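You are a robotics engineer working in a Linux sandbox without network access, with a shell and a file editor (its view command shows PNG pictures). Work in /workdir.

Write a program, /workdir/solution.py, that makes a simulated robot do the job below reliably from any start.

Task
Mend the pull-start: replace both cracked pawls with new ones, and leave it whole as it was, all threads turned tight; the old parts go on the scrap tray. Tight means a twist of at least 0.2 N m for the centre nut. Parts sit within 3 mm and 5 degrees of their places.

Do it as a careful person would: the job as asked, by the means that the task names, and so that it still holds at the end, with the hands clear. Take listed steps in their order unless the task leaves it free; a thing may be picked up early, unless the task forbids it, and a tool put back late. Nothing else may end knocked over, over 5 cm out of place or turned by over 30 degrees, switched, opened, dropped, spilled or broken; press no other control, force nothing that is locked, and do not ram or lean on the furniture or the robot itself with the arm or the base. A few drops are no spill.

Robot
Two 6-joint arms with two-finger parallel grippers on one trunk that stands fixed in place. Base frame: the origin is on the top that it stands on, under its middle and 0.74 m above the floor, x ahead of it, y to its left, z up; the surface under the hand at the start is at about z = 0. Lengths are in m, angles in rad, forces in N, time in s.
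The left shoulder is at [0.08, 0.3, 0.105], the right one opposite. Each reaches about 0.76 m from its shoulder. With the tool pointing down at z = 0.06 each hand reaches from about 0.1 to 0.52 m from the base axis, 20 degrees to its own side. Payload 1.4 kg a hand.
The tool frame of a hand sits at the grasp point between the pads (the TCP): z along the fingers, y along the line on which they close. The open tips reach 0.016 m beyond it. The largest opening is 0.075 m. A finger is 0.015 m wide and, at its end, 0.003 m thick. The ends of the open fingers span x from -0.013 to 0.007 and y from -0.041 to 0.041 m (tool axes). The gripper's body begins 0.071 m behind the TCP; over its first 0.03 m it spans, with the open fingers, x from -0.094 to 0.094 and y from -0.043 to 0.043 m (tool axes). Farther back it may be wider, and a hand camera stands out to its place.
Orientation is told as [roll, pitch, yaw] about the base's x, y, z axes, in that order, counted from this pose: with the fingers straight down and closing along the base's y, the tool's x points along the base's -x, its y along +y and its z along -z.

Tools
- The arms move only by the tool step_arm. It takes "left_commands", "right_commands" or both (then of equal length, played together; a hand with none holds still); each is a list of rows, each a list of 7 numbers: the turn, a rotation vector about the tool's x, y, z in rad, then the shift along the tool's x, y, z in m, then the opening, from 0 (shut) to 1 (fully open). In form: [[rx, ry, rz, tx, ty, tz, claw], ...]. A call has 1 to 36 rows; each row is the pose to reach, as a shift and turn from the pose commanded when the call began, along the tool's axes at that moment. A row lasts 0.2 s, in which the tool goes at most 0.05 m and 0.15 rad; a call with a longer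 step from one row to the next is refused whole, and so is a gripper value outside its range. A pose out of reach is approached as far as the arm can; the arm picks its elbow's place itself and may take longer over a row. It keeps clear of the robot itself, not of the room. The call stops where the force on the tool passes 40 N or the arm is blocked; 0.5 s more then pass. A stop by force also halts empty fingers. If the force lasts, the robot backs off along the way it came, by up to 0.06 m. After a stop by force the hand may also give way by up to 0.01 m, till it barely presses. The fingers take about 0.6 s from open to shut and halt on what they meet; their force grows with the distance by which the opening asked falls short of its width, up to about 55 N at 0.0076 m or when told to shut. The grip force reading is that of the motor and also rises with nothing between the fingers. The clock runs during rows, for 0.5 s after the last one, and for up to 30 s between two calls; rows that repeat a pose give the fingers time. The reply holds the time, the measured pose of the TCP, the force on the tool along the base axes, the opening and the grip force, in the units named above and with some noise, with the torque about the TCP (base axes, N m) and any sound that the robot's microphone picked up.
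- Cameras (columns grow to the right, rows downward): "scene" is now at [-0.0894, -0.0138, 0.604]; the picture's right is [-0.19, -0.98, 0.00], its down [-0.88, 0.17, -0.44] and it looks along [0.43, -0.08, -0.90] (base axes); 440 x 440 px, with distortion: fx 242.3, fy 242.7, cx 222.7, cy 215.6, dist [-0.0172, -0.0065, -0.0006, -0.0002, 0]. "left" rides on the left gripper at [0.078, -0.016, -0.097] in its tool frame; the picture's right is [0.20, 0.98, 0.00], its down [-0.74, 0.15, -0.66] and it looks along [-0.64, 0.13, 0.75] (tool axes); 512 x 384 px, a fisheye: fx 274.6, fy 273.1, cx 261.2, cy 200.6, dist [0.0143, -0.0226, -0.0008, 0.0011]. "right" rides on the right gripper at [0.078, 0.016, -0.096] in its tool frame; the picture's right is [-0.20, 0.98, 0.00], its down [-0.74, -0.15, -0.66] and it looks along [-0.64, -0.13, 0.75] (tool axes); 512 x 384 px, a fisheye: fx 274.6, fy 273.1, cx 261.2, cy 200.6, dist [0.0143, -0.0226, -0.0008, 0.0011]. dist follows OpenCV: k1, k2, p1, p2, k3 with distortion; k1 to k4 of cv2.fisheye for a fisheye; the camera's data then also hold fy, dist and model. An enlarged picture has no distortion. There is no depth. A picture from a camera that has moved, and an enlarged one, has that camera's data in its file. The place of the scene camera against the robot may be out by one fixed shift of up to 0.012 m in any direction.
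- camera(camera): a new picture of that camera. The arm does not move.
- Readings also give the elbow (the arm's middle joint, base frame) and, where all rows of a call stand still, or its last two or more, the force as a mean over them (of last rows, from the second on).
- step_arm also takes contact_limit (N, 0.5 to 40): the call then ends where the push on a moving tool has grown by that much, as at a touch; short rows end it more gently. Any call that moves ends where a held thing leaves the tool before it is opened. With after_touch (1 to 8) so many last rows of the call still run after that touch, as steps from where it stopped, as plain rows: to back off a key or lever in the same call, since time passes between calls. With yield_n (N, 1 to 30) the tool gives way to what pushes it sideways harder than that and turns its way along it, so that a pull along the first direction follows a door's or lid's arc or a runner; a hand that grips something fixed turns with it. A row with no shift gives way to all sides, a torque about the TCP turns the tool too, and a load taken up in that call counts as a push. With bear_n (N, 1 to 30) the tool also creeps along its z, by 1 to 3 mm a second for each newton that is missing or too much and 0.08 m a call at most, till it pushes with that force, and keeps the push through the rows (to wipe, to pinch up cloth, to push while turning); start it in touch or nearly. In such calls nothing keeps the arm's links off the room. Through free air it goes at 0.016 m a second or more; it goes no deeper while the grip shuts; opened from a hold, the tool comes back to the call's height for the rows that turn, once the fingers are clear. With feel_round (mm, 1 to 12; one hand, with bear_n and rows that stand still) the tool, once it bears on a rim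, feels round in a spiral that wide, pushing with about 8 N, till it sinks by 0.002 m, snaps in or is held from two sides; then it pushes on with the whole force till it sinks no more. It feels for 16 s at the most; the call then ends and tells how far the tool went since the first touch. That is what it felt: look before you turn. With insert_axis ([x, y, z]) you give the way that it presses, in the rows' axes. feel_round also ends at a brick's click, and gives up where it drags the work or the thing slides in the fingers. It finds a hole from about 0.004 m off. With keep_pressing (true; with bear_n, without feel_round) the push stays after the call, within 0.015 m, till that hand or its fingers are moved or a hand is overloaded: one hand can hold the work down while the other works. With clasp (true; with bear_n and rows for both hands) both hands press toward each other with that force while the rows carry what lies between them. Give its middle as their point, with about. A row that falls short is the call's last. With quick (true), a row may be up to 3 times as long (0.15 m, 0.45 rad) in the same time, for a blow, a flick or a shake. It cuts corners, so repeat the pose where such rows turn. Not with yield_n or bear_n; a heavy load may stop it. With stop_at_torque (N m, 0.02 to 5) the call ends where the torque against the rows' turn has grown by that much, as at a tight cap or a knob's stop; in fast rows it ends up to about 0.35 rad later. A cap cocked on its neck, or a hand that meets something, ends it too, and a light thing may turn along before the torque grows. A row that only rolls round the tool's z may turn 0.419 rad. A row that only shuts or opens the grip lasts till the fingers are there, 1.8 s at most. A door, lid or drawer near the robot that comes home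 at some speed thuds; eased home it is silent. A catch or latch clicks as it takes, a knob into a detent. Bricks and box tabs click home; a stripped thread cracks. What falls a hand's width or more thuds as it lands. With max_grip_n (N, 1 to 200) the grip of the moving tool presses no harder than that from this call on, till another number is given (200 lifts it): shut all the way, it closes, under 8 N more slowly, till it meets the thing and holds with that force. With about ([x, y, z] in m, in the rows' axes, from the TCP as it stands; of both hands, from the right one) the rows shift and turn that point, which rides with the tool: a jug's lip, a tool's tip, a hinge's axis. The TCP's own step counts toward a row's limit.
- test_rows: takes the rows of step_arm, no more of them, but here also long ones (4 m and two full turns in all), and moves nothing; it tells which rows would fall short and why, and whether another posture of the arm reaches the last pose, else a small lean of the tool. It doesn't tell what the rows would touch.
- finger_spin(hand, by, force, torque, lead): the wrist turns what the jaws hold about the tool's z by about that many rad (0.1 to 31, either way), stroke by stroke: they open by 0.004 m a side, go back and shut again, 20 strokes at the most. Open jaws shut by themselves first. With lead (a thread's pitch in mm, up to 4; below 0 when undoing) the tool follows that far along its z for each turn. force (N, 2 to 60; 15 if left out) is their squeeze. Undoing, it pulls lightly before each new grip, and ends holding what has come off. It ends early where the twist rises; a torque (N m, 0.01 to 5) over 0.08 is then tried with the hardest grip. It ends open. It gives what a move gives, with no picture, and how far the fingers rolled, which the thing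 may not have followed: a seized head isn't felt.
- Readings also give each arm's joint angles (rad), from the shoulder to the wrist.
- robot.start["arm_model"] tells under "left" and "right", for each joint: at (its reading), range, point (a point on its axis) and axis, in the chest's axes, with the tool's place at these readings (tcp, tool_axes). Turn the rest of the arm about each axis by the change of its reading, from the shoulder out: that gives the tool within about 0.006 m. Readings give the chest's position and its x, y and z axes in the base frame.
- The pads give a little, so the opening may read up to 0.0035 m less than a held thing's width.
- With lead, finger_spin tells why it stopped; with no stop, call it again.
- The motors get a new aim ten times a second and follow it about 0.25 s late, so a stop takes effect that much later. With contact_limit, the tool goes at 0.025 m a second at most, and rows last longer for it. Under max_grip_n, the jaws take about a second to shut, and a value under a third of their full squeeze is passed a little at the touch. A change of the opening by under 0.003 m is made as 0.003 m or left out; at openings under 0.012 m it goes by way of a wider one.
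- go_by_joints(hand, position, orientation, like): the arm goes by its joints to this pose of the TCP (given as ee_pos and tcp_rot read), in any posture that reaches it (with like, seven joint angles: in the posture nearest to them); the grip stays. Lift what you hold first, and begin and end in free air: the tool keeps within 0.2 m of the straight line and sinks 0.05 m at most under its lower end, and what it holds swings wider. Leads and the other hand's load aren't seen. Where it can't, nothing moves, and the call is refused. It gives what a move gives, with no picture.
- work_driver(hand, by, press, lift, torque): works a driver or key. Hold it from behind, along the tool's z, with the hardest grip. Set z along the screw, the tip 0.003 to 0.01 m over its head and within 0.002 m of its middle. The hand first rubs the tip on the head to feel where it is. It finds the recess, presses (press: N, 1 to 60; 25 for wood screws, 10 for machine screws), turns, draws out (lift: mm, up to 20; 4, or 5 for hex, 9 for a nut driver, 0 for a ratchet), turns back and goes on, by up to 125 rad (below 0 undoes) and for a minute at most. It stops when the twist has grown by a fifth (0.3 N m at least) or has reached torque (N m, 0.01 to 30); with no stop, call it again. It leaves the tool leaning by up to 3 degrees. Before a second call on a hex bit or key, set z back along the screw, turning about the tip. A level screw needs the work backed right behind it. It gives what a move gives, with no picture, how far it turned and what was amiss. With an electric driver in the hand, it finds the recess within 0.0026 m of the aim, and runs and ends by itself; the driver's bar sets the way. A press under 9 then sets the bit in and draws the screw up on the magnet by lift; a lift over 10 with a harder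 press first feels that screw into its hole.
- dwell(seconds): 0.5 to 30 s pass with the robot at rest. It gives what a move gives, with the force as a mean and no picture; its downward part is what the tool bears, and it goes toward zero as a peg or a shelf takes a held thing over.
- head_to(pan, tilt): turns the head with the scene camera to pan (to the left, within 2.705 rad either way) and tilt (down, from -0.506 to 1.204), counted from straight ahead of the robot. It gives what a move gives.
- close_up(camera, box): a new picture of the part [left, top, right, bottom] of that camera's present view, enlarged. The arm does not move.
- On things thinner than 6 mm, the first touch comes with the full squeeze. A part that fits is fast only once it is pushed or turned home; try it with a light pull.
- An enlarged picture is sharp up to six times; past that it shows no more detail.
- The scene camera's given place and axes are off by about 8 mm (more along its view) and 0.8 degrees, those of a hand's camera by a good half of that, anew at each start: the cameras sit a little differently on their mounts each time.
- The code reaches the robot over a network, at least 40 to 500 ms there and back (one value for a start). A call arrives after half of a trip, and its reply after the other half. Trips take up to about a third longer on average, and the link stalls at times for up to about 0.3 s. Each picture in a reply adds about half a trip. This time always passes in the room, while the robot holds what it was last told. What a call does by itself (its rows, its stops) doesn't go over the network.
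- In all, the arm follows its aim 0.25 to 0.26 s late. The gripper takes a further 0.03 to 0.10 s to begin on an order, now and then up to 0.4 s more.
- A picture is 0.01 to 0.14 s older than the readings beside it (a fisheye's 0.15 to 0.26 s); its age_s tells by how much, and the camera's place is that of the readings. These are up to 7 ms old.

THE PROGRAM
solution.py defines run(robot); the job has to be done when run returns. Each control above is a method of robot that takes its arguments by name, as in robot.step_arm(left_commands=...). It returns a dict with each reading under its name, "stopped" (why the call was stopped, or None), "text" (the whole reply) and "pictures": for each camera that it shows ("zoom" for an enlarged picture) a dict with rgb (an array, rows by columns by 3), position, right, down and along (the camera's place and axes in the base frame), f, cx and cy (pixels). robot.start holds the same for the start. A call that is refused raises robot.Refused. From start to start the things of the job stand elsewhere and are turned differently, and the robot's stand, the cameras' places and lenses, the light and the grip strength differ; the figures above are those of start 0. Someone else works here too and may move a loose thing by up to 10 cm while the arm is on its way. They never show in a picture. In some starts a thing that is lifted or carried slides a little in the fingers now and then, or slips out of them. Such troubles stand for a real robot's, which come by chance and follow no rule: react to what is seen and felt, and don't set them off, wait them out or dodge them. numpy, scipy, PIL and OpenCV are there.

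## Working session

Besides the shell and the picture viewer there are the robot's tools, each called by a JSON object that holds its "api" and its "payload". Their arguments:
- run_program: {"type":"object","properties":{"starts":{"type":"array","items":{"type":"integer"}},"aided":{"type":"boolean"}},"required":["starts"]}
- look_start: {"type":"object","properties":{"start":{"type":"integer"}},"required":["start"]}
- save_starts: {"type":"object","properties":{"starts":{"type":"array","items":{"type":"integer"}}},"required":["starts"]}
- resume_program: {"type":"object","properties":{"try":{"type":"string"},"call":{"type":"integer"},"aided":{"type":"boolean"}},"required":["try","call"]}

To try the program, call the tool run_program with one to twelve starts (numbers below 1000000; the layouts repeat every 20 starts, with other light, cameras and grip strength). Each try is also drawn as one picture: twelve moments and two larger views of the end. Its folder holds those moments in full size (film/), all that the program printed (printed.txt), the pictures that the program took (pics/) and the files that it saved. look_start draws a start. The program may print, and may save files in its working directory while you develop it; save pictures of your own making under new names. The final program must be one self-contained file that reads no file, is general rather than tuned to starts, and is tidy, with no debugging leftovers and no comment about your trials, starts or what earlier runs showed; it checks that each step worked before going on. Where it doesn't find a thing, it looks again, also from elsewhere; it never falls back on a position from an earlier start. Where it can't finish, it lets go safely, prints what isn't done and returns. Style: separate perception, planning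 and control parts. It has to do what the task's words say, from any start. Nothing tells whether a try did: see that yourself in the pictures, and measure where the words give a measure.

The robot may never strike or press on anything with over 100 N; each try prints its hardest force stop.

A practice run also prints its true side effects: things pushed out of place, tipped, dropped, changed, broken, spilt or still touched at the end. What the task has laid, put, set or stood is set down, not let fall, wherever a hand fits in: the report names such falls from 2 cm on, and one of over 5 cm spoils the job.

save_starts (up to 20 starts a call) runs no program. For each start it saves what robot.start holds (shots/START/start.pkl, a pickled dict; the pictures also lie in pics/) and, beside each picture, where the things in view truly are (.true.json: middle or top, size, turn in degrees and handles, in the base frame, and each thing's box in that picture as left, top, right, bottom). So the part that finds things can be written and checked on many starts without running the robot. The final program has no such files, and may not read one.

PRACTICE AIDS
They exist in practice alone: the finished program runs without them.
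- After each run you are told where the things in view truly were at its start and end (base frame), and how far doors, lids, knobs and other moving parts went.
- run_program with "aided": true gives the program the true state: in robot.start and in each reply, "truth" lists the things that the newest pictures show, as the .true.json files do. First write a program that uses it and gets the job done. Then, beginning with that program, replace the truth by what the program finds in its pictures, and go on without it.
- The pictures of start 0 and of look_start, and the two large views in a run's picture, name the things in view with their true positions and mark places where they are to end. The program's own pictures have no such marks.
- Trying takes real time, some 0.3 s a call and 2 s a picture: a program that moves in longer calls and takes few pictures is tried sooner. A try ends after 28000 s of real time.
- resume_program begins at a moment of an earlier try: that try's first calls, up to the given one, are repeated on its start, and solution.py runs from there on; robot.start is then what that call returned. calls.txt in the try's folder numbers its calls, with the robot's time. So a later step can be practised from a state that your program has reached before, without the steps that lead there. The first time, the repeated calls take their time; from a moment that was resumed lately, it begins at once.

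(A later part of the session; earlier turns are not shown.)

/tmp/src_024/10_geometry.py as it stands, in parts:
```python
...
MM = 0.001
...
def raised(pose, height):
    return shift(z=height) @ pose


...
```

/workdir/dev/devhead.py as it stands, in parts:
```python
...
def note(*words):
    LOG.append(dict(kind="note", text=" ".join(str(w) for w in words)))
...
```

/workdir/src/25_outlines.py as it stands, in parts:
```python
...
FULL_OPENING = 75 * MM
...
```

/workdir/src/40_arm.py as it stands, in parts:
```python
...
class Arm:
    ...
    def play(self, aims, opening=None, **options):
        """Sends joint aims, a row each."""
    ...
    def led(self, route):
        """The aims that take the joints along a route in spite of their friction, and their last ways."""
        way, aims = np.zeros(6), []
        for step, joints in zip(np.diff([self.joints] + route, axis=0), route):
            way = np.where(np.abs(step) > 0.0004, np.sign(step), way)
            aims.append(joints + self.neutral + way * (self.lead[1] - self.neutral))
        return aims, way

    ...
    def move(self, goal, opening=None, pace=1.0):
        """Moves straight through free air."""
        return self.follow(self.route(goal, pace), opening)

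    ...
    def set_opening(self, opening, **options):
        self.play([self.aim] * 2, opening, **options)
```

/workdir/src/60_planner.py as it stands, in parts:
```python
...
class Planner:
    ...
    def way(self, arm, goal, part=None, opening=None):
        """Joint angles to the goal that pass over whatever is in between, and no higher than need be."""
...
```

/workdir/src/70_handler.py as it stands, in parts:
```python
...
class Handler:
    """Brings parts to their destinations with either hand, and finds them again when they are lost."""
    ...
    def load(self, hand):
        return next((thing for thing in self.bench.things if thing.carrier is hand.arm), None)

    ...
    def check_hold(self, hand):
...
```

{"api": "run_program", "payload": {"starts": [300,302,303,305,307,309,311,312,314,316,317,319], "aided": true}}

```text
start 300: the program ran to its end; ended at 159 s after 103 calls; force stops 0; side effects: none; picture: runs/030_start300/film.png
truly, at the start (base frame, m): white pawl middle [0.255, -0.03, 0.017], turned 138.0 degrees; white pawl middle [0.175, -0.058, 0.017], turned -99.0 degrees; pawl retainer middle [0.265, 0.1, 0.059], turned -90.0 degrees; friction washer middle [0.265, 0.1, 0.068], turned -90.0 degrees; centre nut middle [0.265, 0.1, 0.079], turned -90.0 degrees; cracked pawl middle [0.236, 0.086, 0.047], turned -105.0 degrees; cracked pawl middle [0.294, 0.114, 0.047], turned 75.0 degrees; scrap tray middle [0.405, -0.101, 0.024], turned -102.0 degrees; blue t-shirt middle [0.326, -0.417, 0.05], its own corners (two of the hem, then the upper outer ends) [[0.369, -0.318, 0.006], [0.35, -0.35, 0.005], [0.286, -0.32, 0.034], [0.301, -0.32, 0.008]], the middle of its top edge [0.305, -0.475, 0.082], 12% lying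 open; washing basket middle [0.32, -0.42, 0.045], turned 0.0 degrees; pull-start job board middle [0.3, 0.1, 0.005], turned -90.0 degrees; pull-start middle [0.291, 0.1, 0.046], turned -90.0 degrees; pull-start leaflet middle [0.576, 0.096, 0.133], turned -89.0 degrees
truly, at the end (base frame, m): white pawl middle [0.255, -0.03, 0.017], turned 138.0 degrees; white pawl middle [0.175, -0.058, 0.017], turned -99.0 degrees; pawl retainer middle [0.265, 0.1, 0.059], turned -90.0 degrees; friction washer middle [0.265, 0.1, 0.068], turned -90.0 degrees; centre nut middle [0.315, 0.204, 0.018], turned 176.0 degrees; cracked pawl middle [0.236, 0.086, 0.047], turned -105.0 degrees; cracked pawl middle [0.293, 0.114, 0.047], turned 75.0 degrees; scrap tray middle [0.405, -0.101, 0.024], turned -102.0 degrees; blue t-shirt middle [0.326, -0.417, 0.05], its own corners (two of the hem, then the upper outer ends) [[0.369, -0.318, 0.006], [0.35, -0.35, 0.005], [0.286, -0.32, 0.034], [0.301, -0.32, 0.008]], the middle of its top edge [0.305, -0.475, 0.082], 12% lying open; washing basket middle [0.32, -0.42, 0.045], turned 0.0 degrees; pull-start middle [0.291, 0.1, 0.046], turned -90.0 degrees; pull-start job board middle [0.3, 0.1, 0.005], turned -90.0 degrees; pull-start leaflet middle [0.576, 0.096, 0.133], turned -89.0 degrees
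Could not set the nut aside: unsupported operand type(s) for /: 'list' and 'float'.
Not done: set the nut aside; take the washer off; take the retainer off; scrap the first cracked pawl; scrap the second cracked pawl; fit the first new pawl; fit the second new pawl; fit the retainer; fit the washer; start the nut; run the nut down; tighten the nut.

start 302: the program ran to its end; ended at 129 s after 87 calls; force stops 0; side effects: none; picture: runs/030_start302/film.png
truly, at the start (base frame, m): white pawl middle [0.16, -0.026, 0.017], turned -49.0 degrees; white pawl middle [0.166, -0.073, 0.017], turned 176.0 degrees; pawl retainer middle [0.265, 0.15, 0.059], turned -90.0 degrees; friction washer middle [0.265, 0.15, 0.068], turned -90.0 degrees; centre nut middle [0.265, 0.15, 0.079], turned -90.0 degrees; cracked pawl middle [0.236, 0.136, 0.047], turned -105.0 degrees; cracked pawl middle [0.294, 0.164, 0.047], turned 75.0 degrees; scrap tray middle [0.382, -0.046, 0.024], turned 45.0 degrees; blue t-shirt middle [0.326, -0.367, 0.05], its own corners (two of the hem, then the upper outer ends) [[0.369, -0.268, 0.006], [0.35, -0.3, 0.005], [0.286, -0.27, 0.035], [0.301, -0.27, 0.008]], the middle of its top edge [0.304, -0.426, 0.082], 12% lying open; washing basket middle [0.32, -0.37, 0.045], turned 0.0 degrees; pull-start job board middle [0.3, 0.15, 0.005], turned -90.0 degrees; pull-start middle [0.291, 0.15, 0.046], turned -90.0 degrees; pull-start leaflet middle [0.584, 0.147, 0.133], turned -92.0 degrees
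truly, at the end (base frame, m): white pawl middle [0.16, -0.026, 0.017], turned -49.0 degrees; white pawl middle [0.166, -0.073, 0.017], turned 176.0 degrees; pawl retainer middle [0.264, 0.151, 0.059], turned -90.0 degrees; friction washer middle [0.264, 0.151, 0.068], turned -90.0 degrees; centre nut middle [0.315, 0.255, 0.018], turned -37.0 degrees; cracked pawl middle [0.236, 0.137, 0.047], turned -105.0 degrees; cracked pawl middle [0.293, 0.165, 0.047], turned 75.0 degrees; scrap tray middle [0.382, -0.046, 0.024], turned 45.0 degrees; blue t-shirt middle [0.326, -0.367, 0.05], its own corners (two of the hem, then the upper outer ends) [[0.369, -0.268, 0.006], [0.35, -0.3, 0.005], [0.286, -0.27, 0.034], [0.301, -0.27, 0.008]], the middle of its top edge [0.304, -0.425, 0.082], 12% lying open; washing basket middle [0.32, -0.37, 0.045], turned 0.0 degrees; pull-start middle [0.29, 0.151, 0.046], turned -90.0 degrees; pull-start job board middle [0.3, 0.15, 0.005], turned -90.0 degrees; pull-start leaflet middle [0.584, 0.147, 0.133], turned -92.0 degrees
Could not set the nut aside: unsupported operand type(s) for /: 'list' and 'float'.
Not done: set the nut aside; take the washer off; take the retainer off; scrap the first cracked pawl; scrap the second cracked pawl; fit the first new pawl; fit the second new pawl; fit the retainer; fit the washer; start the nut; run the nut down; tighten the nut.

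start 303: the program ran to its end; ended at 167 s after 105 calls; force stops 0; side effects: none; picture: runs/030_start303/film.png
truly, at the start (base frame, m): white pawl middle [0.308, -0.179, 0.017], turned -21.0 degrees; white pawl middle [0.211, -0.153, 0.017], turned 78.0 degrees; pawl retainer middle [0.315, 0.05, 0.059], turned -90.0 degrees; friction washer middle [0.315, 0.05, 0.068], turned -90.0 degrees; centre nut middle [0.315, 0.05, 0.079], turned -90.0 degrees; cracked pawl middle [0.286, 0.036, 0.047], turned -105.0 degrees; cracked pawl middle [0.344, 0.064, 0.047], turned 75.0 degrees; scrap tray middle [0.411, -0.147, 0.024], turned 95.0 degrees; blue t-shirt middle [0.376, -0.467, 0.05], its own corners (two of the hem, then the upper outer ends) [[0.419, -0.368, 0.006], [0.4, -0.4, 0.005], [0.336, -0.37, 0.034], [0.351, -0.37, 0.008]], the middle of its top edge [0.355, -0.525, 0.082], 12% lying open; washing basket middle [0.37, -0.47, 0.045], turned 0.0 degrees; pull-start middle [0.341, 0.05, 0.046], turned -90.0 degrees; pull-start job board middle [0.35, 0.05, 0.005], turned -90.0 degrees; pull-start leaflet middle [0.638, 0.019, 0.133], turned -90.0 degrees
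truly, at the end (base frame, m): white pawl middle [0.308, -0.179, 0.017], turned -21.0 degrees; white pawl middle [0.211, -0.153, 0.017], turned 78.0 degrees; pawl retainer middle [0.315, 0.049, 0.059], turned -90.0 degrees; friction washer middle [0.366, 0.154, 0.014], turned -59.0 degrees; centre nut middle [0.32, 0.243, 0.018], turned -20.0 degrees; cracked pawl middle [0.287, 0.035, 0.047], turned -105.0 degrees; cracked pawl middle [0.344, 0.063, 0.047], turned 75.0 degrees; scrap tray middle [0.411, -0.147, 0.024], turned 95.0 degrees; blue t-shirt middle [0.376, -0.467, 0.05], its own corners (two of the hem, then the upper outer ends) [[0.419, -0.368, 0.006], [0.4, -0.4, 0.005], [0.336, -0.37, 0.034], [0.351, -0.37, 0.008]], the middle of its top edge [0.355, -0.525, 0.082], 12% lying open; washing basket middle [0.37, -0.47, 0.045], turned 0.0 degrees; pull-start middle [0.341, 0.049, 0.046], turned -90.0 degrees; pull-start job board middle [0.35, 0.05, 0.005], turned -90.0 degrees; pull-start leaflet middle [0.638, 0.019, 0.133], turned -90.0 degrees
Could not take the washer off: unsupported operand type(s) for /: 'list' and 'float'.
Not done: take the washer off; take the retainer off; scrap the first cracked pawl; scrap the second cracked pawl; fit the first new pawl; fit the second new pawl; fit the retainer; fit the washer; start the nut; run the nut down; tighten the nut.

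start 305: the program ran to its end; ended at 173 s after 94 calls; force stops 0; side effects: none; picture: runs/030_start305/film.png
truly, at the start (base frame, m): white pawl middle [0.241, -0.171, 0.017], turned -127.0 degrees; white pawl middle [0.28, -0.134, 0.017], turned -90.0 degrees; pawl retainer middle [0.265, 0.05, 0.059], turned -90.0 degrees; centre nut middle [0.265, 0.05, 0.079], turned -90.0 degrees; cracked pawl middle [0.236, 0.036, 0.047], turned -105.0 degrees; cracked pawl middle [0.294, 0.064, 0.047], turned 75.0 degrees; scrap tray middle [0.375, -0.155, 0.024], turned -90.0 degrees; blue t-shirt middle [0.326, -0.467, 0.05], its own corners (two of the hem, then the upper outer ends) [[0.369, -0.368, 0.006], [0.35, -0.4, 0.005], [0.286, -0.37, 0.034], [0.301, -0.37, 0.008]], the middle of its top edge [0.305, -0.525, 0.082], 12% lying open; washing basket middle [0.32, -0.47, 0.045], turned 0.0 degrees; pull-start job board middle [0.3, 0.05, 0.005], turned -90.0 degrees; pull-start middle [0.291, 0.05, 0.046], turned -90.0 degrees; pull-start leaflet middle [0.58, 0.049, 0.133], turned -91.0 degrees
truly, at the end (base frame, m): white pawl middle [0.241, -0.171, 0.017], turned -127.0 degrees; white pawl middle [0.28, -0.134, 0.017], turned -90.0 degrees; pawl retainer middle [0.265, 0.05, 0.059], turned -90.0 degrees; friction washer middle [0.265, 0.05, 0.068], turned -90.0 degrees; centre nut middle [0.316, 0.154, 0.018], turned -173.0 degrees; cracked pawl middle [0.236, 0.036, 0.047], turned -105.0 degrees; cracked pawl middle [0.293, 0.064, 0.047], turned 75.0 degrees; scrap tray middle [0.375, -0.155, 0.024], turned -90.0 degrees; blue t-shirt middle [0.326, -0.467, 0.05], its own corners (two of the hem, then the upper outer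 ends) [[0.369, -0.368, 0.006], [0.35, -0.4, 0.005], [0.286, -0.37, 0.034], [0.301, -0.37, 0.008]], the middle of its top edge [0.305, -0.525, 0.082], 12% lying open; washing basket middle [0.32, -0.47, 0.045], turned 0.0 degrees; pull-start middle [0.291, 0.05, 0.046], turned -90.0 degrees; pull-start job board middle [0.3, 0.05, 0.005], turned -90.0 degrees; pull-start leaflet middle [0.58, 0.049, 0.133], turned -91.0 degrees
Could not set the nut aside: unsupported operand type(s) for /: 'list' and 'float'.
Not done: set the nut aside; take the washer off; take the retainer off; scrap the first cracked pawl; scrap the second cracked pawl; fit the first new pawl; fit the second new pawl; fit the retainer; fit the washer; start the nut; run the nut down; tighten the nut.

start 307: the program ran to its end; ended at 157 s after 99 calls; force stops 0; side effects: none; picture: runs/030_start307/film.png
truly, at the start (base frame, m): white pawl middle [0.132, -0.112, 0.012], turned 172.0 degrees; white pawl middle [0.179, -0.073, 0.017], turned 10.0 degrees; pawl retainer middle [0.265, 0.1, 0.059], turned -90.0 degrees; centre nut middle [0.265, 0.1, 0.079], turned -90.0 degrees; cracked pawl middle [0.236, 0.086, 0.047], turned -105.0 degrees; cracked pawl middle [0.294, 0.114, 0.047], turned 75.0 degrees; scrap tray middle [0.356, -0.103, 0.024], turned -66.0 degrees; blue t-shirt middle [0.326, -0.417, 0.05], its own corners (two of the hem, then the upper outer ends) [[0.369, -0.318, 0.006], [0.35, -0.35, 0.005], [0.286, -0.32, 0.034], [0.301, -0.32, 0.008]], the middle of its top edge [0.305, -0.475, 0.082], 12% lying open; washing basket middle [0.32, -0.42, 0.045], turned 0.0 degrees; pull-start job board middle [0.3, 0.1, 0.005], turned -90.0 degrees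; pull-start middle [0.291, 0.1, 0.046], turned -90.0 degrees; pull-start leaflet middle [0.578, 0.094, 0.133], turned -93.0 degrees
truly, at the end (base frame, m): white pawl middle [0.132, -0.111, 0.012], turned 172.0 degrees; white pawl middle [0.179, -0.073, 0.017], turned 10.0 degrees; pawl retainer middle [0.264, 0.101, 0.059], turned -90.0 degrees; friction washer middle [0.264, 0.101, 0.068], turned -90.0 degrees; centre nut middle [0.317, 0.202, 0.018], turned -54.0 degrees; cracked pawl middle [0.236, 0.087, 0.047], turned -105.0 degrees; cracked pawl middle [0.293, 0.115, 0.047], turned 75.0 degrees; scrap tray middle [0.356, -0.103, 0.024], turned -66.0 degrees; blue t-shirt middle [0.326, -0.417, 0.05], its own corners (two of the hem, then the upper outer ends) [[0.369, -0.318, 0.006], [0.35, -0.35, 0.005], [0.286, -0.32, 0.034], [0.301, -0.32, 0.008]], the middle of its top edge [0.305, -0.475, 0.082], 12% lying open; washing basket middle [0.32, -0.42, 0.045], turned 0.0 degrees; pull-start middle [0.29, 0.101, 0.046], turned -90.0 degrees; pull-start job board middle [0.3, 0.1, 0.005], turned -90.0 degrees; pull-start leaflet middle [0.578, 0.094, 0.133], turned -93.0 degrees
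Could not set the nut aside: unsupported operand type(s) for /: 'list' and 'float'.
Not done: set the nut aside; take the washer off; take the retainer off; scrap the first cracked pawl; scrap the second cracked pawl; fit the first new pawl; fit the second new pawl; fit the retainer; fit the washer; start the nut; run the nut down; tighten the nut.

start 309: the program ran to its end; ended at 163 s after 106 calls; force stops 0; side effects: none; picture: runs/030_start309/film.png
truly, at the start (base frame, m): white pawl middle [0.299, -0.076, 0.017], turned -77.0 degrees; white pawl middle [0.184, -0.105, 0.013], turned -2.0 degrees; pawl retainer middle [0.315, 0.1, 0.059], turned -90.0 degrees; friction washer middle [0.315, 0.1, 0.068], turned -90.0 degrees; centre nut middle [0.315, 0.1, 0.079], turned -90.0 degrees; cracked pawl middle [0.286, 0.086, 0.047], turned -105.0 degrees; cracked pawl middle [0.344, 0.114, 0.047], turned 75.0 degrees; scrap tray middle [0.461, -0.087, 0.024], turned -95.0 degrees; blue t-shirt middle [0.376, -0.417, 0.05], its own corners (two of the hem, then the upper outer ends) [[0.419, -0.318, 0.006], [0.4, -0.35, 0.005], [0.336, -0.32, 0.034], [0.351, -0.32, 0.008]], the middle of its top edge [0.355, -0.475, 0.082], 12% lying open; washing basket middle [0.37, -0.42, 0.045], turned 0.0 degrees; pull-start middle [0.341, 0.1, 0.046], turned -90.0 degrees; pull-start job board middle [0.35, 0.1, 0.005], turned -90.0 degrees; pull-start leaflet middle [0.63, 0.1, 0.133], turned -90.0 degrees
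truly, at the end (base frame, m): white pawl middle [0.299, -0.076, 0.017], turned -77.0 degrees; white pawl middle [0.184, -0.105, 0.013], turned -2.0 degrees; pawl retainer middle [0.314, 0.101, 0.059], turned -90.0 degrees; friction washer middle [0.366, 0.206, 0.014], turned -60.0 degrees; centre nut middle [0.321, 0.293, 0.018], turned -35.0 degrees; cracked pawl middle [0.286, 0.087, 0.047], turned -105.0 degrees; cracked pawl middle [0.343, 0.115, 0.047], turned 75.0 degrees; scrap tray middle [0.461, -0.087, 0.024], turned -95.0 degrees; blue t-shirt middle [0.376, -0.417, 0.05], its own corners (two of the hem, then the upper outer ends) [[0.419, -0.318, 0.006], [0.4, -0.35, 0.005], [0.336, -0.32, 0.034], [0.351, -0.32, 0.008]], the middle of its top edge [0.355, -0.475, 0.082], 12% lying open; washing basket middle [0.37, -0.42, 0.045], turned 0.0 degrees; pull-start middle [0.34, 0.101, 0.046], turned -90.0 degrees; pull-start job board middle [0.35, 0.1, 0.005], turned -90.0 degrees; pull-start leaflet middle [0.63, 0.1, 0.133], turned -90.0 degrees
Could not take the washer off: unsupported operand type(s) for /: 'list' and 'float'.
Not done: take the washer off; take the retainer off; scrap the first cracked pawl; scrap the second cracked pawl; fit the first new pawl; fit the second new pawl; fit the retainer; fit the washer; start the nut; run the nut down; tighten the nut.

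start 311: the program ran to its end; ended at 142 s after 89 calls; force stops 0; side effects: none; picture: runs/030_start311/film.png
truly, at the start (base frame, m): white pawl middle [0.151, -0.099, 0.017], turned -76.0 degrees; white pawl middle [0.235, -0.103, 0.017], turned -39.0 degrees; pawl retainer middle [0.265, 0.1, 0.059], turned -90.0 degrees; centre nut middle [0.265, 0.1, 0.079], turned -90.0 degrees; cracked pawl middle [0.236, 0.086, 0.047], turned -105.0 degrees; cracked pawl middle [0.294, 0.114, 0.047], turned 75.0 degrees; scrap tray middle [0.411, -0.118, 0.024], turned -106.0 degrees; blue t-shirt middle [0.326, -0.417, 0.05], its own corners (two of the hem, then the upper outer ends) [[0.369, -0.318, 0.006], [0.35, -0.35, 0.005], [0.286, -0.32, 0.034], [0.301, -0.32, 0.008]], the middle of its top edge [0.305, -0.475, 0.082], 12% lying open; washing basket middle [0.32, -0.42, 0.045], turned 0.0 degrees; pull-start job board middle [0.3, 0.1, 0.005], turned -90.0 degrees; pull-start middle [0.291, 0.1, 0.046], turned -90.0 degrees; pull-start leaflet middle [0.58, 0.1, 0.133], turned -90.0 degrees
truly, at the end (base frame, m): white pawl middle [0.151, -0.099, 0.017], turned -76.0 degrees; white pawl middle [0.235, -0.103, 0.017], turned -39.0 degrees; pawl retainer middle [0.265, 0.1, 0.059], turned -90.0 degrees; friction washer middle [0.265, 0.1, 0.068], turned -90.0 degrees; centre nut middle [0.314, -0.007, 0.018], turned -142.0 degrees; cracked pawl middle [0.236, 0.086, 0.047], turned -105.0 degrees; cracked pawl middle [0.293, 0.114, 0.047], turned 75.0 degrees; scrap tray middle [0.411, -0.118, 0.024], turned -106.0 degrees; blue t-shirt middle [0.326, -0.417, 0.05], its own corners (two of the hem, then the upper outer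 ends) [[0.369, -0.318, 0.006], [0.35, -0.35, 0.005], [0.286, -0.32, 0.034], [0.301, -0.32, 0.008]], the middle of its top edge [0.305, -0.475, 0.082], 12% lying open; washing basket middle [0.32, -0.42, 0.045], turned 0.0 degrees; pull-start middle [0.291, 0.1, 0.046], turned -90.0 degrees; pull-start job board middle [0.3, 0.1, 0.005], turned -90.0 degrees; pull-start leaflet middle [0.58, 0.1, 0.133], turned -90.0 degrees
Could not set the nut aside: unsupported operand type(s) for /: 'list' and 'float'.
Not done: set the nut aside; take the washer off; take the retainer off; scrap the first cracked pawl; scrap the second cracked pawl; fit the first new pawl; fit the second new pawl; fit the retainer; fit the washer; start the nut; run the nut down; tighten the nut.

start 312: the program ran to its end; ended at 182 s after 121 calls; force stops 0; side effects: none; picture: runs/030_start312/film.png
truly, at the start (base frame, m): white pawl middle [0.221, -0.083, 0.017], turned 48.0 degrees; white pawl middle [0.325, -0.046, 0.017], turned 97.0 degrees; pawl retainer middle [0.315, 0.15, 0.059], turned -90.0 degrees; friction washer middle [0.315, 0.15, 0.068], turned -90.0 degrees; centre nut middle [0.315, 0.15, 0.079], turned -90.0 degrees; cracked pawl middle [0.286, 0.136, 0.047], turned -105.0 degrees; cracked pawl middle [0.344, 0.164, 0.047], turned 75.0 degrees; scrap tray middle [0.425, -0.055, 0.024], turned -90.0 degrees; blue t-shirt middle [0.376, -0.367, 0.049], its own corners (two of the hem, then the upper outer ends) [[0.419, -0.268, 0.006], [0.4, -0.3, 0.005], [0.336, -0.27, 0.035], [0.351, -0.27, 0.008]], the middle of its top edge [0.354, -0.426, 0.082], 12% lying open; washing basket middle [0.37, -0.37, 0.045], turned 0.0 degrees;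 pull-start middle [0.341, 0.15, 0.046], turned -90.0 degrees; pull-start job board middle [0.35, 0.15, 0.005], turned -90.0 degrees; pull-start leaflet middle [0.633, 0.134, 0.133], turned -92.0 degrees
truly, at the end (base frame, m): white pawl middle [0.221, -0.083, 0.017], turned 48.0 degrees; white pawl middle [0.325, -0.046, 0.017], turned 97.0 degrees; pawl retainer middle [0.41, 0.256, 0.017], turned -60.0 degrees; friction washer middle [0.365, 0.329, 0.014], turned -30.0 degrees; centre nut middle [0.319, 0.345, 0.018], turned -33.0 degrees; cracked pawl middle [0.285, 0.139, 0.047], turned -105.0 degrees; cracked pawl middle [0.342, 0.166, 0.047], turned 75.0 degrees; scrap tray middle [0.425, -0.055, 0.024], turned -90.0 degrees; blue t-shirt middle [0.376, -0.367, 0.05], its own corners (two of the hem, then the upper outer ends) [[0.419, -0.268, 0.006], [0.4, -0.3, 0.005], [0.337, -0.27, 0.034], [0.351, -0.27, 0.008]], the middle of its top edge [0.354, -0.426, 0.082], 12% lying open; washing basket middle [0.37, -0.37, 0.045], turned 0.0 degrees; pull-start middle [0.339, 0.152, 0.046], turned -90.0 degrees; pull-start job board middle [0.35, 0.15, 0.005], turned -90.0 degrees; pull-start leaflet middle [0.633, 0.134, 0.133], turned -92.0 degrees
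Could not take the retainer off: unsupported operand type(s) for /: 'list' and 'float'.
Not done: take the retainer off; scrap the first cracked pawl; scrap the second cracked pawl; fit the first new pawl; fit the second new pawl; fit the retainer; fit the washer; start the nut; run the nut down; tighten the nut.

start 314: the program ran to its end; ended at 152 s after 90 calls; force stops 0; side effects: none; picture: runs/030_start314/film.png
truly, at the start (base frame, m): white pawl middle [0.284, -0.026, 0.017], turned 8.0 degrees; white pawl middle [0.184, -0.116, 0.017], turned -73.0 degrees; pawl retainer middle [0.265, 0.1, 0.059], turned -90.0 degrees; friction washer middle [0.265, 0.1, 0.068], turned -90.0 degrees; centre nut middle [0.265, 0.1, 0.079], turned -90.0 degrees; cracked pawl middle [0.236, 0.086, 0.047], turned -105.0 degrees; cracked pawl middle [0.294, 0.114, 0.047], turned 75.0 degrees; scrap tray middle [0.375, -0.105, 0.024], turned -90.0 degrees; blue t-shirt middle [0.326, -0.417, 0.05], its own corners (two of the hem, then the upper outer ends) [[0.369, -0.318, 0.006], [0.35, -0.35, 0.005], [0.286, -0.32, 0.034], [0.301, -0.32, 0.008]], the middle of its top edge [0.305, -0.475, 0.082], 12% lying open; washing basket middle [0.32, -0.42, 0.045], turned 0.0 degrees; pull-start leaflet middle [0.573, 0.116, 0.133], turned -92.0 degrees; pull-start job board middle [0.3, 0.1, 0.005], turned -90.0 degrees; pull-start middle [0.291, 0.1, 0.046], turned -90.0 degrees
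truly, at the end (base frame, m): white pawl middle [0.284, -0.026, 0.017], turned 8.0 degrees; white pawl middle [0.184, -0.116, 0.017], turned -73.0 degrees; pawl retainer middle [0.264, 0.101, 0.059], turned -90.0 degrees; friction washer middle [0.264, 0.101, 0.068], turned -90.0 degrees; centre nut middle [0.316, 0.203, 0.018], turned -49.0 degrees; cracked pawl middle [0.236, 0.088, 0.047], turned -105.0 degrees; cracked pawl middle [0.293, 0.115, 0.047], turned 75.0 degrees; scrap tray middle [0.375, -0.105, 0.024], turned -90.0 degrees; blue t-shirt middle [0.326, -0.417, 0.05], its own corners (two of the hem, then the upper outer ends) [[0.369, -0.318, 0.006], [0.35, -0.35, 0.005], [0.286, -0.32, 0.034], [0.301, -0.32, 0.008]], the middle of its top edge [0.305, -0.475, 0.082], 12% lying open; washing basket middle [0.32, -0.42, 0.045], turned 0.0 degrees; pull-start middle [0.291, 0.101, 0.046], turned -90.0 degrees; pull-start job board middle [0.3, 0.1, 0.005], turned -90.0 degrees; pull-start leaflet middle [0.573, 0.116, 0.133], turned -92.0 degrees
Could not set the nut aside: unsupported operand type(s) for /: 'list' and 'float'.
Not done: set the nut aside; take the washer off; take the retainer off; scrap the first cracked pawl; scrap the second cracked pawl; fit the first new pawl; fit the second new pawl; fit the retainer; fit the washer; start the nut; run the nut down; tighten the nut.

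start 316: the program ran to its end; ended at 197 s after 125 calls; force stops 0; side effects: none; picture: runs/030_start316/film.png
truly, at the start (base frame, m): white pawl middle [0.204, -0.075, 0.017], turned 26.0 degrees; white pawl middle [0.062, -0.088, 0.006], turned -65.0 degrees; pawl retainer middle [0.265, 0.1, 0.059], turned -90.0 degrees; centre nut middle [0.265, 0.1, 0.079], turned -90.0 degrees; cracked pawl middle [0.236, 0.086, 0.047], turned -105.0 degrees; cracked pawl middle [0.294, 0.114, 0.047], turned 75.0 degrees; scrap tray middle [0.375, -0.105, 0.024], turned -90.0 degrees; blue t-shirt middle [0.326, -0.417, 0.05], its own corners (two of the hem, then the upper outer ends) [[0.369, -0.318, 0.006], [0.35, -0.35, 0.005], [0.286, -0.32, 0.034], [0.301, -0.32, 0.008]], the middle of its top edge [0.305, -0.475, 0.082], 12% lying open; washing basket middle [0.32, -0.42, 0.045], turned 0.0 degrees; pull-start job board middle [0.3, 0.1, 0.005], turned -90.0 degrees; pull-start middle [0.291, 0.1, 0.046], turned -90.0 degrees; pull-start leaflet middle [0.575, 0.069, 0.133], turned -88.0 degrees
truly, at the end (base frame, m): white pawl middle [0.204, -0.075, 0.017], turned 26.0 degrees; white pawl middle [0.062, -0.088, 0.006], turned -65.0 degrees; pawl retainer middle [0.345, 0.204, 0.017], turned -59.0 degrees; friction washer middle [0.329, 0.294, 0.014], turned -29.0 degrees; centre nut middle [0.273, 0.294, 0.018], turned -153.0 degrees; cracked pawl middle [0.236, 0.087, 0.047], turned -105.0 degrees; cracked pawl middle [0.293, 0.115, 0.047], turned 75.0 degrees; scrap tray middle [0.375, -0.105, 0.024], turned -90.0 degrees; blue t-shirt middle [0.326, -0.417, 0.05], its own corners (two of the hem, then the upper outer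 ends) [[0.369, -0.318, 0.006], [0.35, -0.35, 0.005], [0.286, -0.32, 0.034], [0.301, -0.32, 0.008]], the middle of its top edge [0.305, -0.475, 0.082], 12% lying open; washing basket middle [0.32, -0.42, 0.045], turned 0.0 degrees; pull-start middle [0.29, 0.101, 0.046], turned -90.0 degrees; pull-start job board middle [0.3, 0.1, 0.005], turned -90.0 degrees; pull-start leaflet middle [0.575, 0.069, 0.133], turned -88.0 degrees
Could not take the retainer off: unsupported operand type(s) for /: 'list' and 'float'.
Not done: take the retainer off; scrap the first cracked pawl; scrap the second cracked pawl; fit the first new pawl; fit the second new pawl; fit the retainer; fit the washer; start the nut; run the nut down; tighten the nut.

start 317: the program ran to its end; ended at 172 s after 115 calls; force stops 0; side effects: none; picture: runs/030_start317/film.png
truly, at the start (base frame, m): white pawl middle [0.117, -0.009, 0.006], turned 71.0 degrees; white pawl middle [0.212, -0.189, 0.017], turned 65.0 degrees; pawl retainer middle [0.315, 0.05, 0.059], turned -90.0 degrees; friction washer middle [0.315, 0.05, 0.068], turned -90.0 degrees; centre nut middle [0.315, 0.05, 0.079], turned -90.0 degrees; cracked pawl middle [0.286, 0.036, 0.047], turned -105.0 degrees; cracked pawl middle [0.344, 0.064, 0.047], turned 75.0 degrees; scrap tray middle [0.439, -0.14, 0.024], turned -37.0 degrees; blue t-shirt middle [0.376, -0.467, 0.05], its own corners (two of the hem, then the upper outer ends) [[0.419, -0.368, 0.006], [0.4, -0.4, 0.005], [0.336, -0.37, 0.034], [0.351, -0.37, 0.008]], the middle of its top edge [0.355, -0.525, 0.082], 12% lying open; washing basket middle [0.37, -0.47, 0.045], turned 0.0 degrees; pull-start middle [0.341, 0.05, 0.046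], turned -90.0 degrees; pull-start job board middle [0.35, 0.05, 0.005], turned -90.0 degrees; pull-start leaflet middle [0.634, 0.05, 0.133], turned -91.0 degrees
truly, at the end (base frame, m): white pawl middle [0.117, -0.009, 0.006], turned 71.0 degrees; white pawl middle [0.212, -0.189, 0.017], turned 65.0 degrees; pawl retainer middle [0.315, 0.05, 0.059], turned -90.0 degrees; friction washer middle [0.365, 0.156, 0.014], turned -58.0 degrees; centre nut middle [0.323, 0.243, 0.018], turned -23.0 degrees; cracked pawl middle [0.286, 0.036, 0.047], turned -105.0 degrees; cracked pawl middle [0.343, 0.064, 0.047], turned 75.0 degrees; scrap tray middle [0.439, -0.14, 0.024], turned -37.0 degrees; blue t-shirt middle [0.376, -0.467, 0.05], its own corners (two of the hem, then the upper outer ends) [[0.419, -0.368, 0.006], [0.4, -0.4, 0.005], [0.336, -0.37, 0.034], [0.351, -0.37, 0.008]], the middle of its top edge [0.355, -0.525, 0.082], 12% lying open; washing basket middle [0.37, -0.47, 0.045], turned 0.0 degrees; pull-start middle [0.341, 0.05, 0.046], turned -90.0 degrees; pull-start job board middle [0.35, 0.05, 0.005], turned -90.0 degrees; pull-start leaflet middle [0.634, 0.05, 0.133], turned -91.0 degrees
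Could not take the washer off: unsupported operand type(s) for /: 'list' and 'float'.
Not done: take the washer off; take the retainer off; scrap the first cracked pawl; scrap the second cracked pawl; fit the first new pawl; fit the second new pawl; fit the retainer; fit the washer; start the nut; run the nut down; tighten the nut.

start 319: the program ran to its end; ended at 151 s after 96 calls; force stops 0; side effects: none; picture: runs/030_start319/film.png
truly, at the start (base frame, m): white pawl middle [0.165, -0.058, 0.017], turned -32.0 degrees; white pawl middle [0.218, -0.029, 0.017], turned -43.0 degrees; pawl retainer middle [0.265, 0.1, 0.059], turned -90.0 degrees; friction washer middle [0.265, 0.1, 0.068], turned -90.0 degrees; centre nut middle [0.265, 0.1, 0.079], turned -90.0 degrees; cracked pawl middle [0.236, 0.086, 0.047], turned -105.0 degrees; cracked pawl middle [0.294, 0.114, 0.047], turned 75.0 degrees; scrap tray middle [0.375, -0.105, 0.024], turned -90.0 degrees; blue t-shirt middle [0.326, -0.417, 0.05], its own corners (two of the hem, then the upper outer ends) [[0.369, -0.318, 0.006], [0.35, -0.35, 0.005], [0.286, -0.32, 0.034], [0.301, -0.32, 0.008]], the middle of its top edge [0.305, -0.475, 0.082], 12% lying open; washing basket middle [0.32, -0.42, 0.045], turned 0.0 degrees; pull-start job board middle [0.3, 0.1, 0.005], turned -90.0 degrees; pull-start leaflet middle [0.578, 0.125, 0.133], turned -91.0 degrees; pull-start middle [0.291, 0.1, 0.046], turned -90.0 degrees
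truly, at the end (base frame, m): white pawl middle [0.165, -0.058, 0.017], turned -32.0 degrees; white pawl middle [0.218, -0.029, 0.017], turned -43.0 degrees; pawl retainer middle [0.263, 0.102, 0.059], turned -90.0 degrees; friction washer middle [0.263, 0.102, 0.068], turned -90.0 degrees; centre nut middle [0.33, 0.009, 0.018], turned -81.0 degrees; cracked pawl middle [0.235, 0.088, 0.047], turned -105.0 degrees; cracked pawl middle [0.292, 0.116, 0.047], turned 75.0 degrees; scrap tray middle [0.375, -0.105, 0.024], turned -90.0 degrees; blue t-shirt middle [0.326, -0.417, 0.05], its own corners (two of the hem, then the upper outer ends) [[0.369, -0.318, 0.006], [0.35, -0.35, 0.005], [0.286, -0.32, 0.034], [0.301, -0.32, 0.008]], the middle of its top edge [0.305, -0.475, 0.082], 12% lying open; washing basket middle [0.32, -0.42, 0.045], turned 0.0 degrees; pull-start middle [0.289, 0.102, 0.046], turned -90.0 degrees; pull-start job board middle [0.3, 0.1, 0.005], turned -90.0 degrees; pull-start leaflet middle [0.578, 0.125, 0.133], turned -91.0 degrees
Could not set the nut aside: unsupported operand type(s) for /: 'list' and 'float'.
Not done: set the nut aside; take the washer off; take the retainer off; scrap the first cracked pawl; scrap the second cracked pawl; fit the first new pawl; fit the second new pawl; fit the retainer; fit the washer; start the nut; run the nut down; tighten the nut.
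```

```bash
cd /workdir; grep -A8 Traceback runs/030_start300/notes.txt | head -3; tail -8 runs/030_start300/notes.txt | cut -c1-160; cat > exp/chaos.py <<'EOF'
STOP_AFTER = 11
_travel = Handler.travel
DROPS = {}
def travel(self, hand, goal, opening=None):
    global RNG
    if "RNG" not in globals(): RNG = np.random.default_rng(int(hand.arm.robot.start["pictures"]["scene"]["rgb"].sum()))
    part, arm = self.load(hand), hand.arm
    key = (id(part), self.bench.new_pawls[0].carrier is self.bench.housing)
    if part is not None and key not in DROPS and part.width == part.kind.width:
        DROPS[key] = True
        if RNG.random() < 0.5:
            aims = arm.led(self.planner.way(arm, goal, part, opening))[0]
            k = min(int(RNG.integers(1, 10)), len(aims) - 1); aims = (aims + aims[-1:] * 3)[:k + 3]
            wide = (part.width + 0.006) / FULL_OPENING
            robot = arm.robot
            class Opening:
                Refused = robot.Refused
                def step_arm(s, **options):
                    for row in options[arm.side + "_commands"][-3:]: row[6] = wide
                    return robot.step_arm(**options)
            arm.robot = Opening()
            try: arm.play(aims)
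            finally: arm.robot = robot
            arm.claw = wide
            note("DROP", part.kind.name, k, part.middle / MM)
            arm.move(raised(arm.pose, 0.02)); arm.set_opening(0)
            self.check_hold(hand)
    return _travel(self, hand, goal, opening)
Handler.travel = travel
EOF
python3 dev/mock.py chaos 0 3 2>&1 | cut -c1-250
```

```text
Traceback (most recent call last):
  File "solution.py", line 2426, in run
    step()
TypeError: unsupported operand type(s) for /: 'list' and 'float'

   lower 1.7 [-1.2  0.1  0.2]
down nut 1.7 [-1.2  0.1  0.2]
rim left 3.5 99 0.88 [-0.08  0.13  0.18 -0.21  0.27 -0.73]
locate nut [-0.03 -0.02 -0.    0.34  0.28 -0.87] 0.97 0
   floor 0.9 [-0.03  0.01  0.01 -0.   -0.   -0.08]
== END call 103 t 158.8 00:50:12
The nut slipped out of the left hand.
The new pawl slipped out of the left hand.
The new pawl slipped out of the left hand.
The washer slipped out of the left hand.
Both pawls are replaced and the nut is tight.
0 sim 588 calls 224 cpu 29 nL0.23~ wL0.26 rL0.29 cR0.15 cL0.18~ cR0.27 nL0.2~ nR0.07~ nL0.2~ nL0.2 nL0.28 nR0.04~ nL0.26 rL0.29 wL0.26 wL0.09~ wL0.26 nL0.24
The nut slipped out of the left hand.
The retainer slipped out of the left hand.
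The cracked pawl slipped out of the right hand.
The new pawl slipped out of the right hand.
The new pawl slipped out of the right hand.
The retainer slipped out of the left hand.
The washer slipped out of the left hand.
The nut slipped out of the left hand.
Both pawls are replaced and the nut is tight.
3 sim 630 calls 246 cpu 49 nL0.21~ wL0.23 rL0.23 rL0.26~ cR0.15 cR0.12 cR0.22 nR0.15~ nL0.17~ nL0.13 nR0.27~ nR0.18~ nL0.21 rL0.23 rL0.26~ rL0.23 wL0.23 wL0.16~ wL0.23 nL0.23 nL0.21~ nL0.23
```

```bash
cd /workdir; python3 dev/build.py exp/chaos.py
```

```text
2478 lines
```

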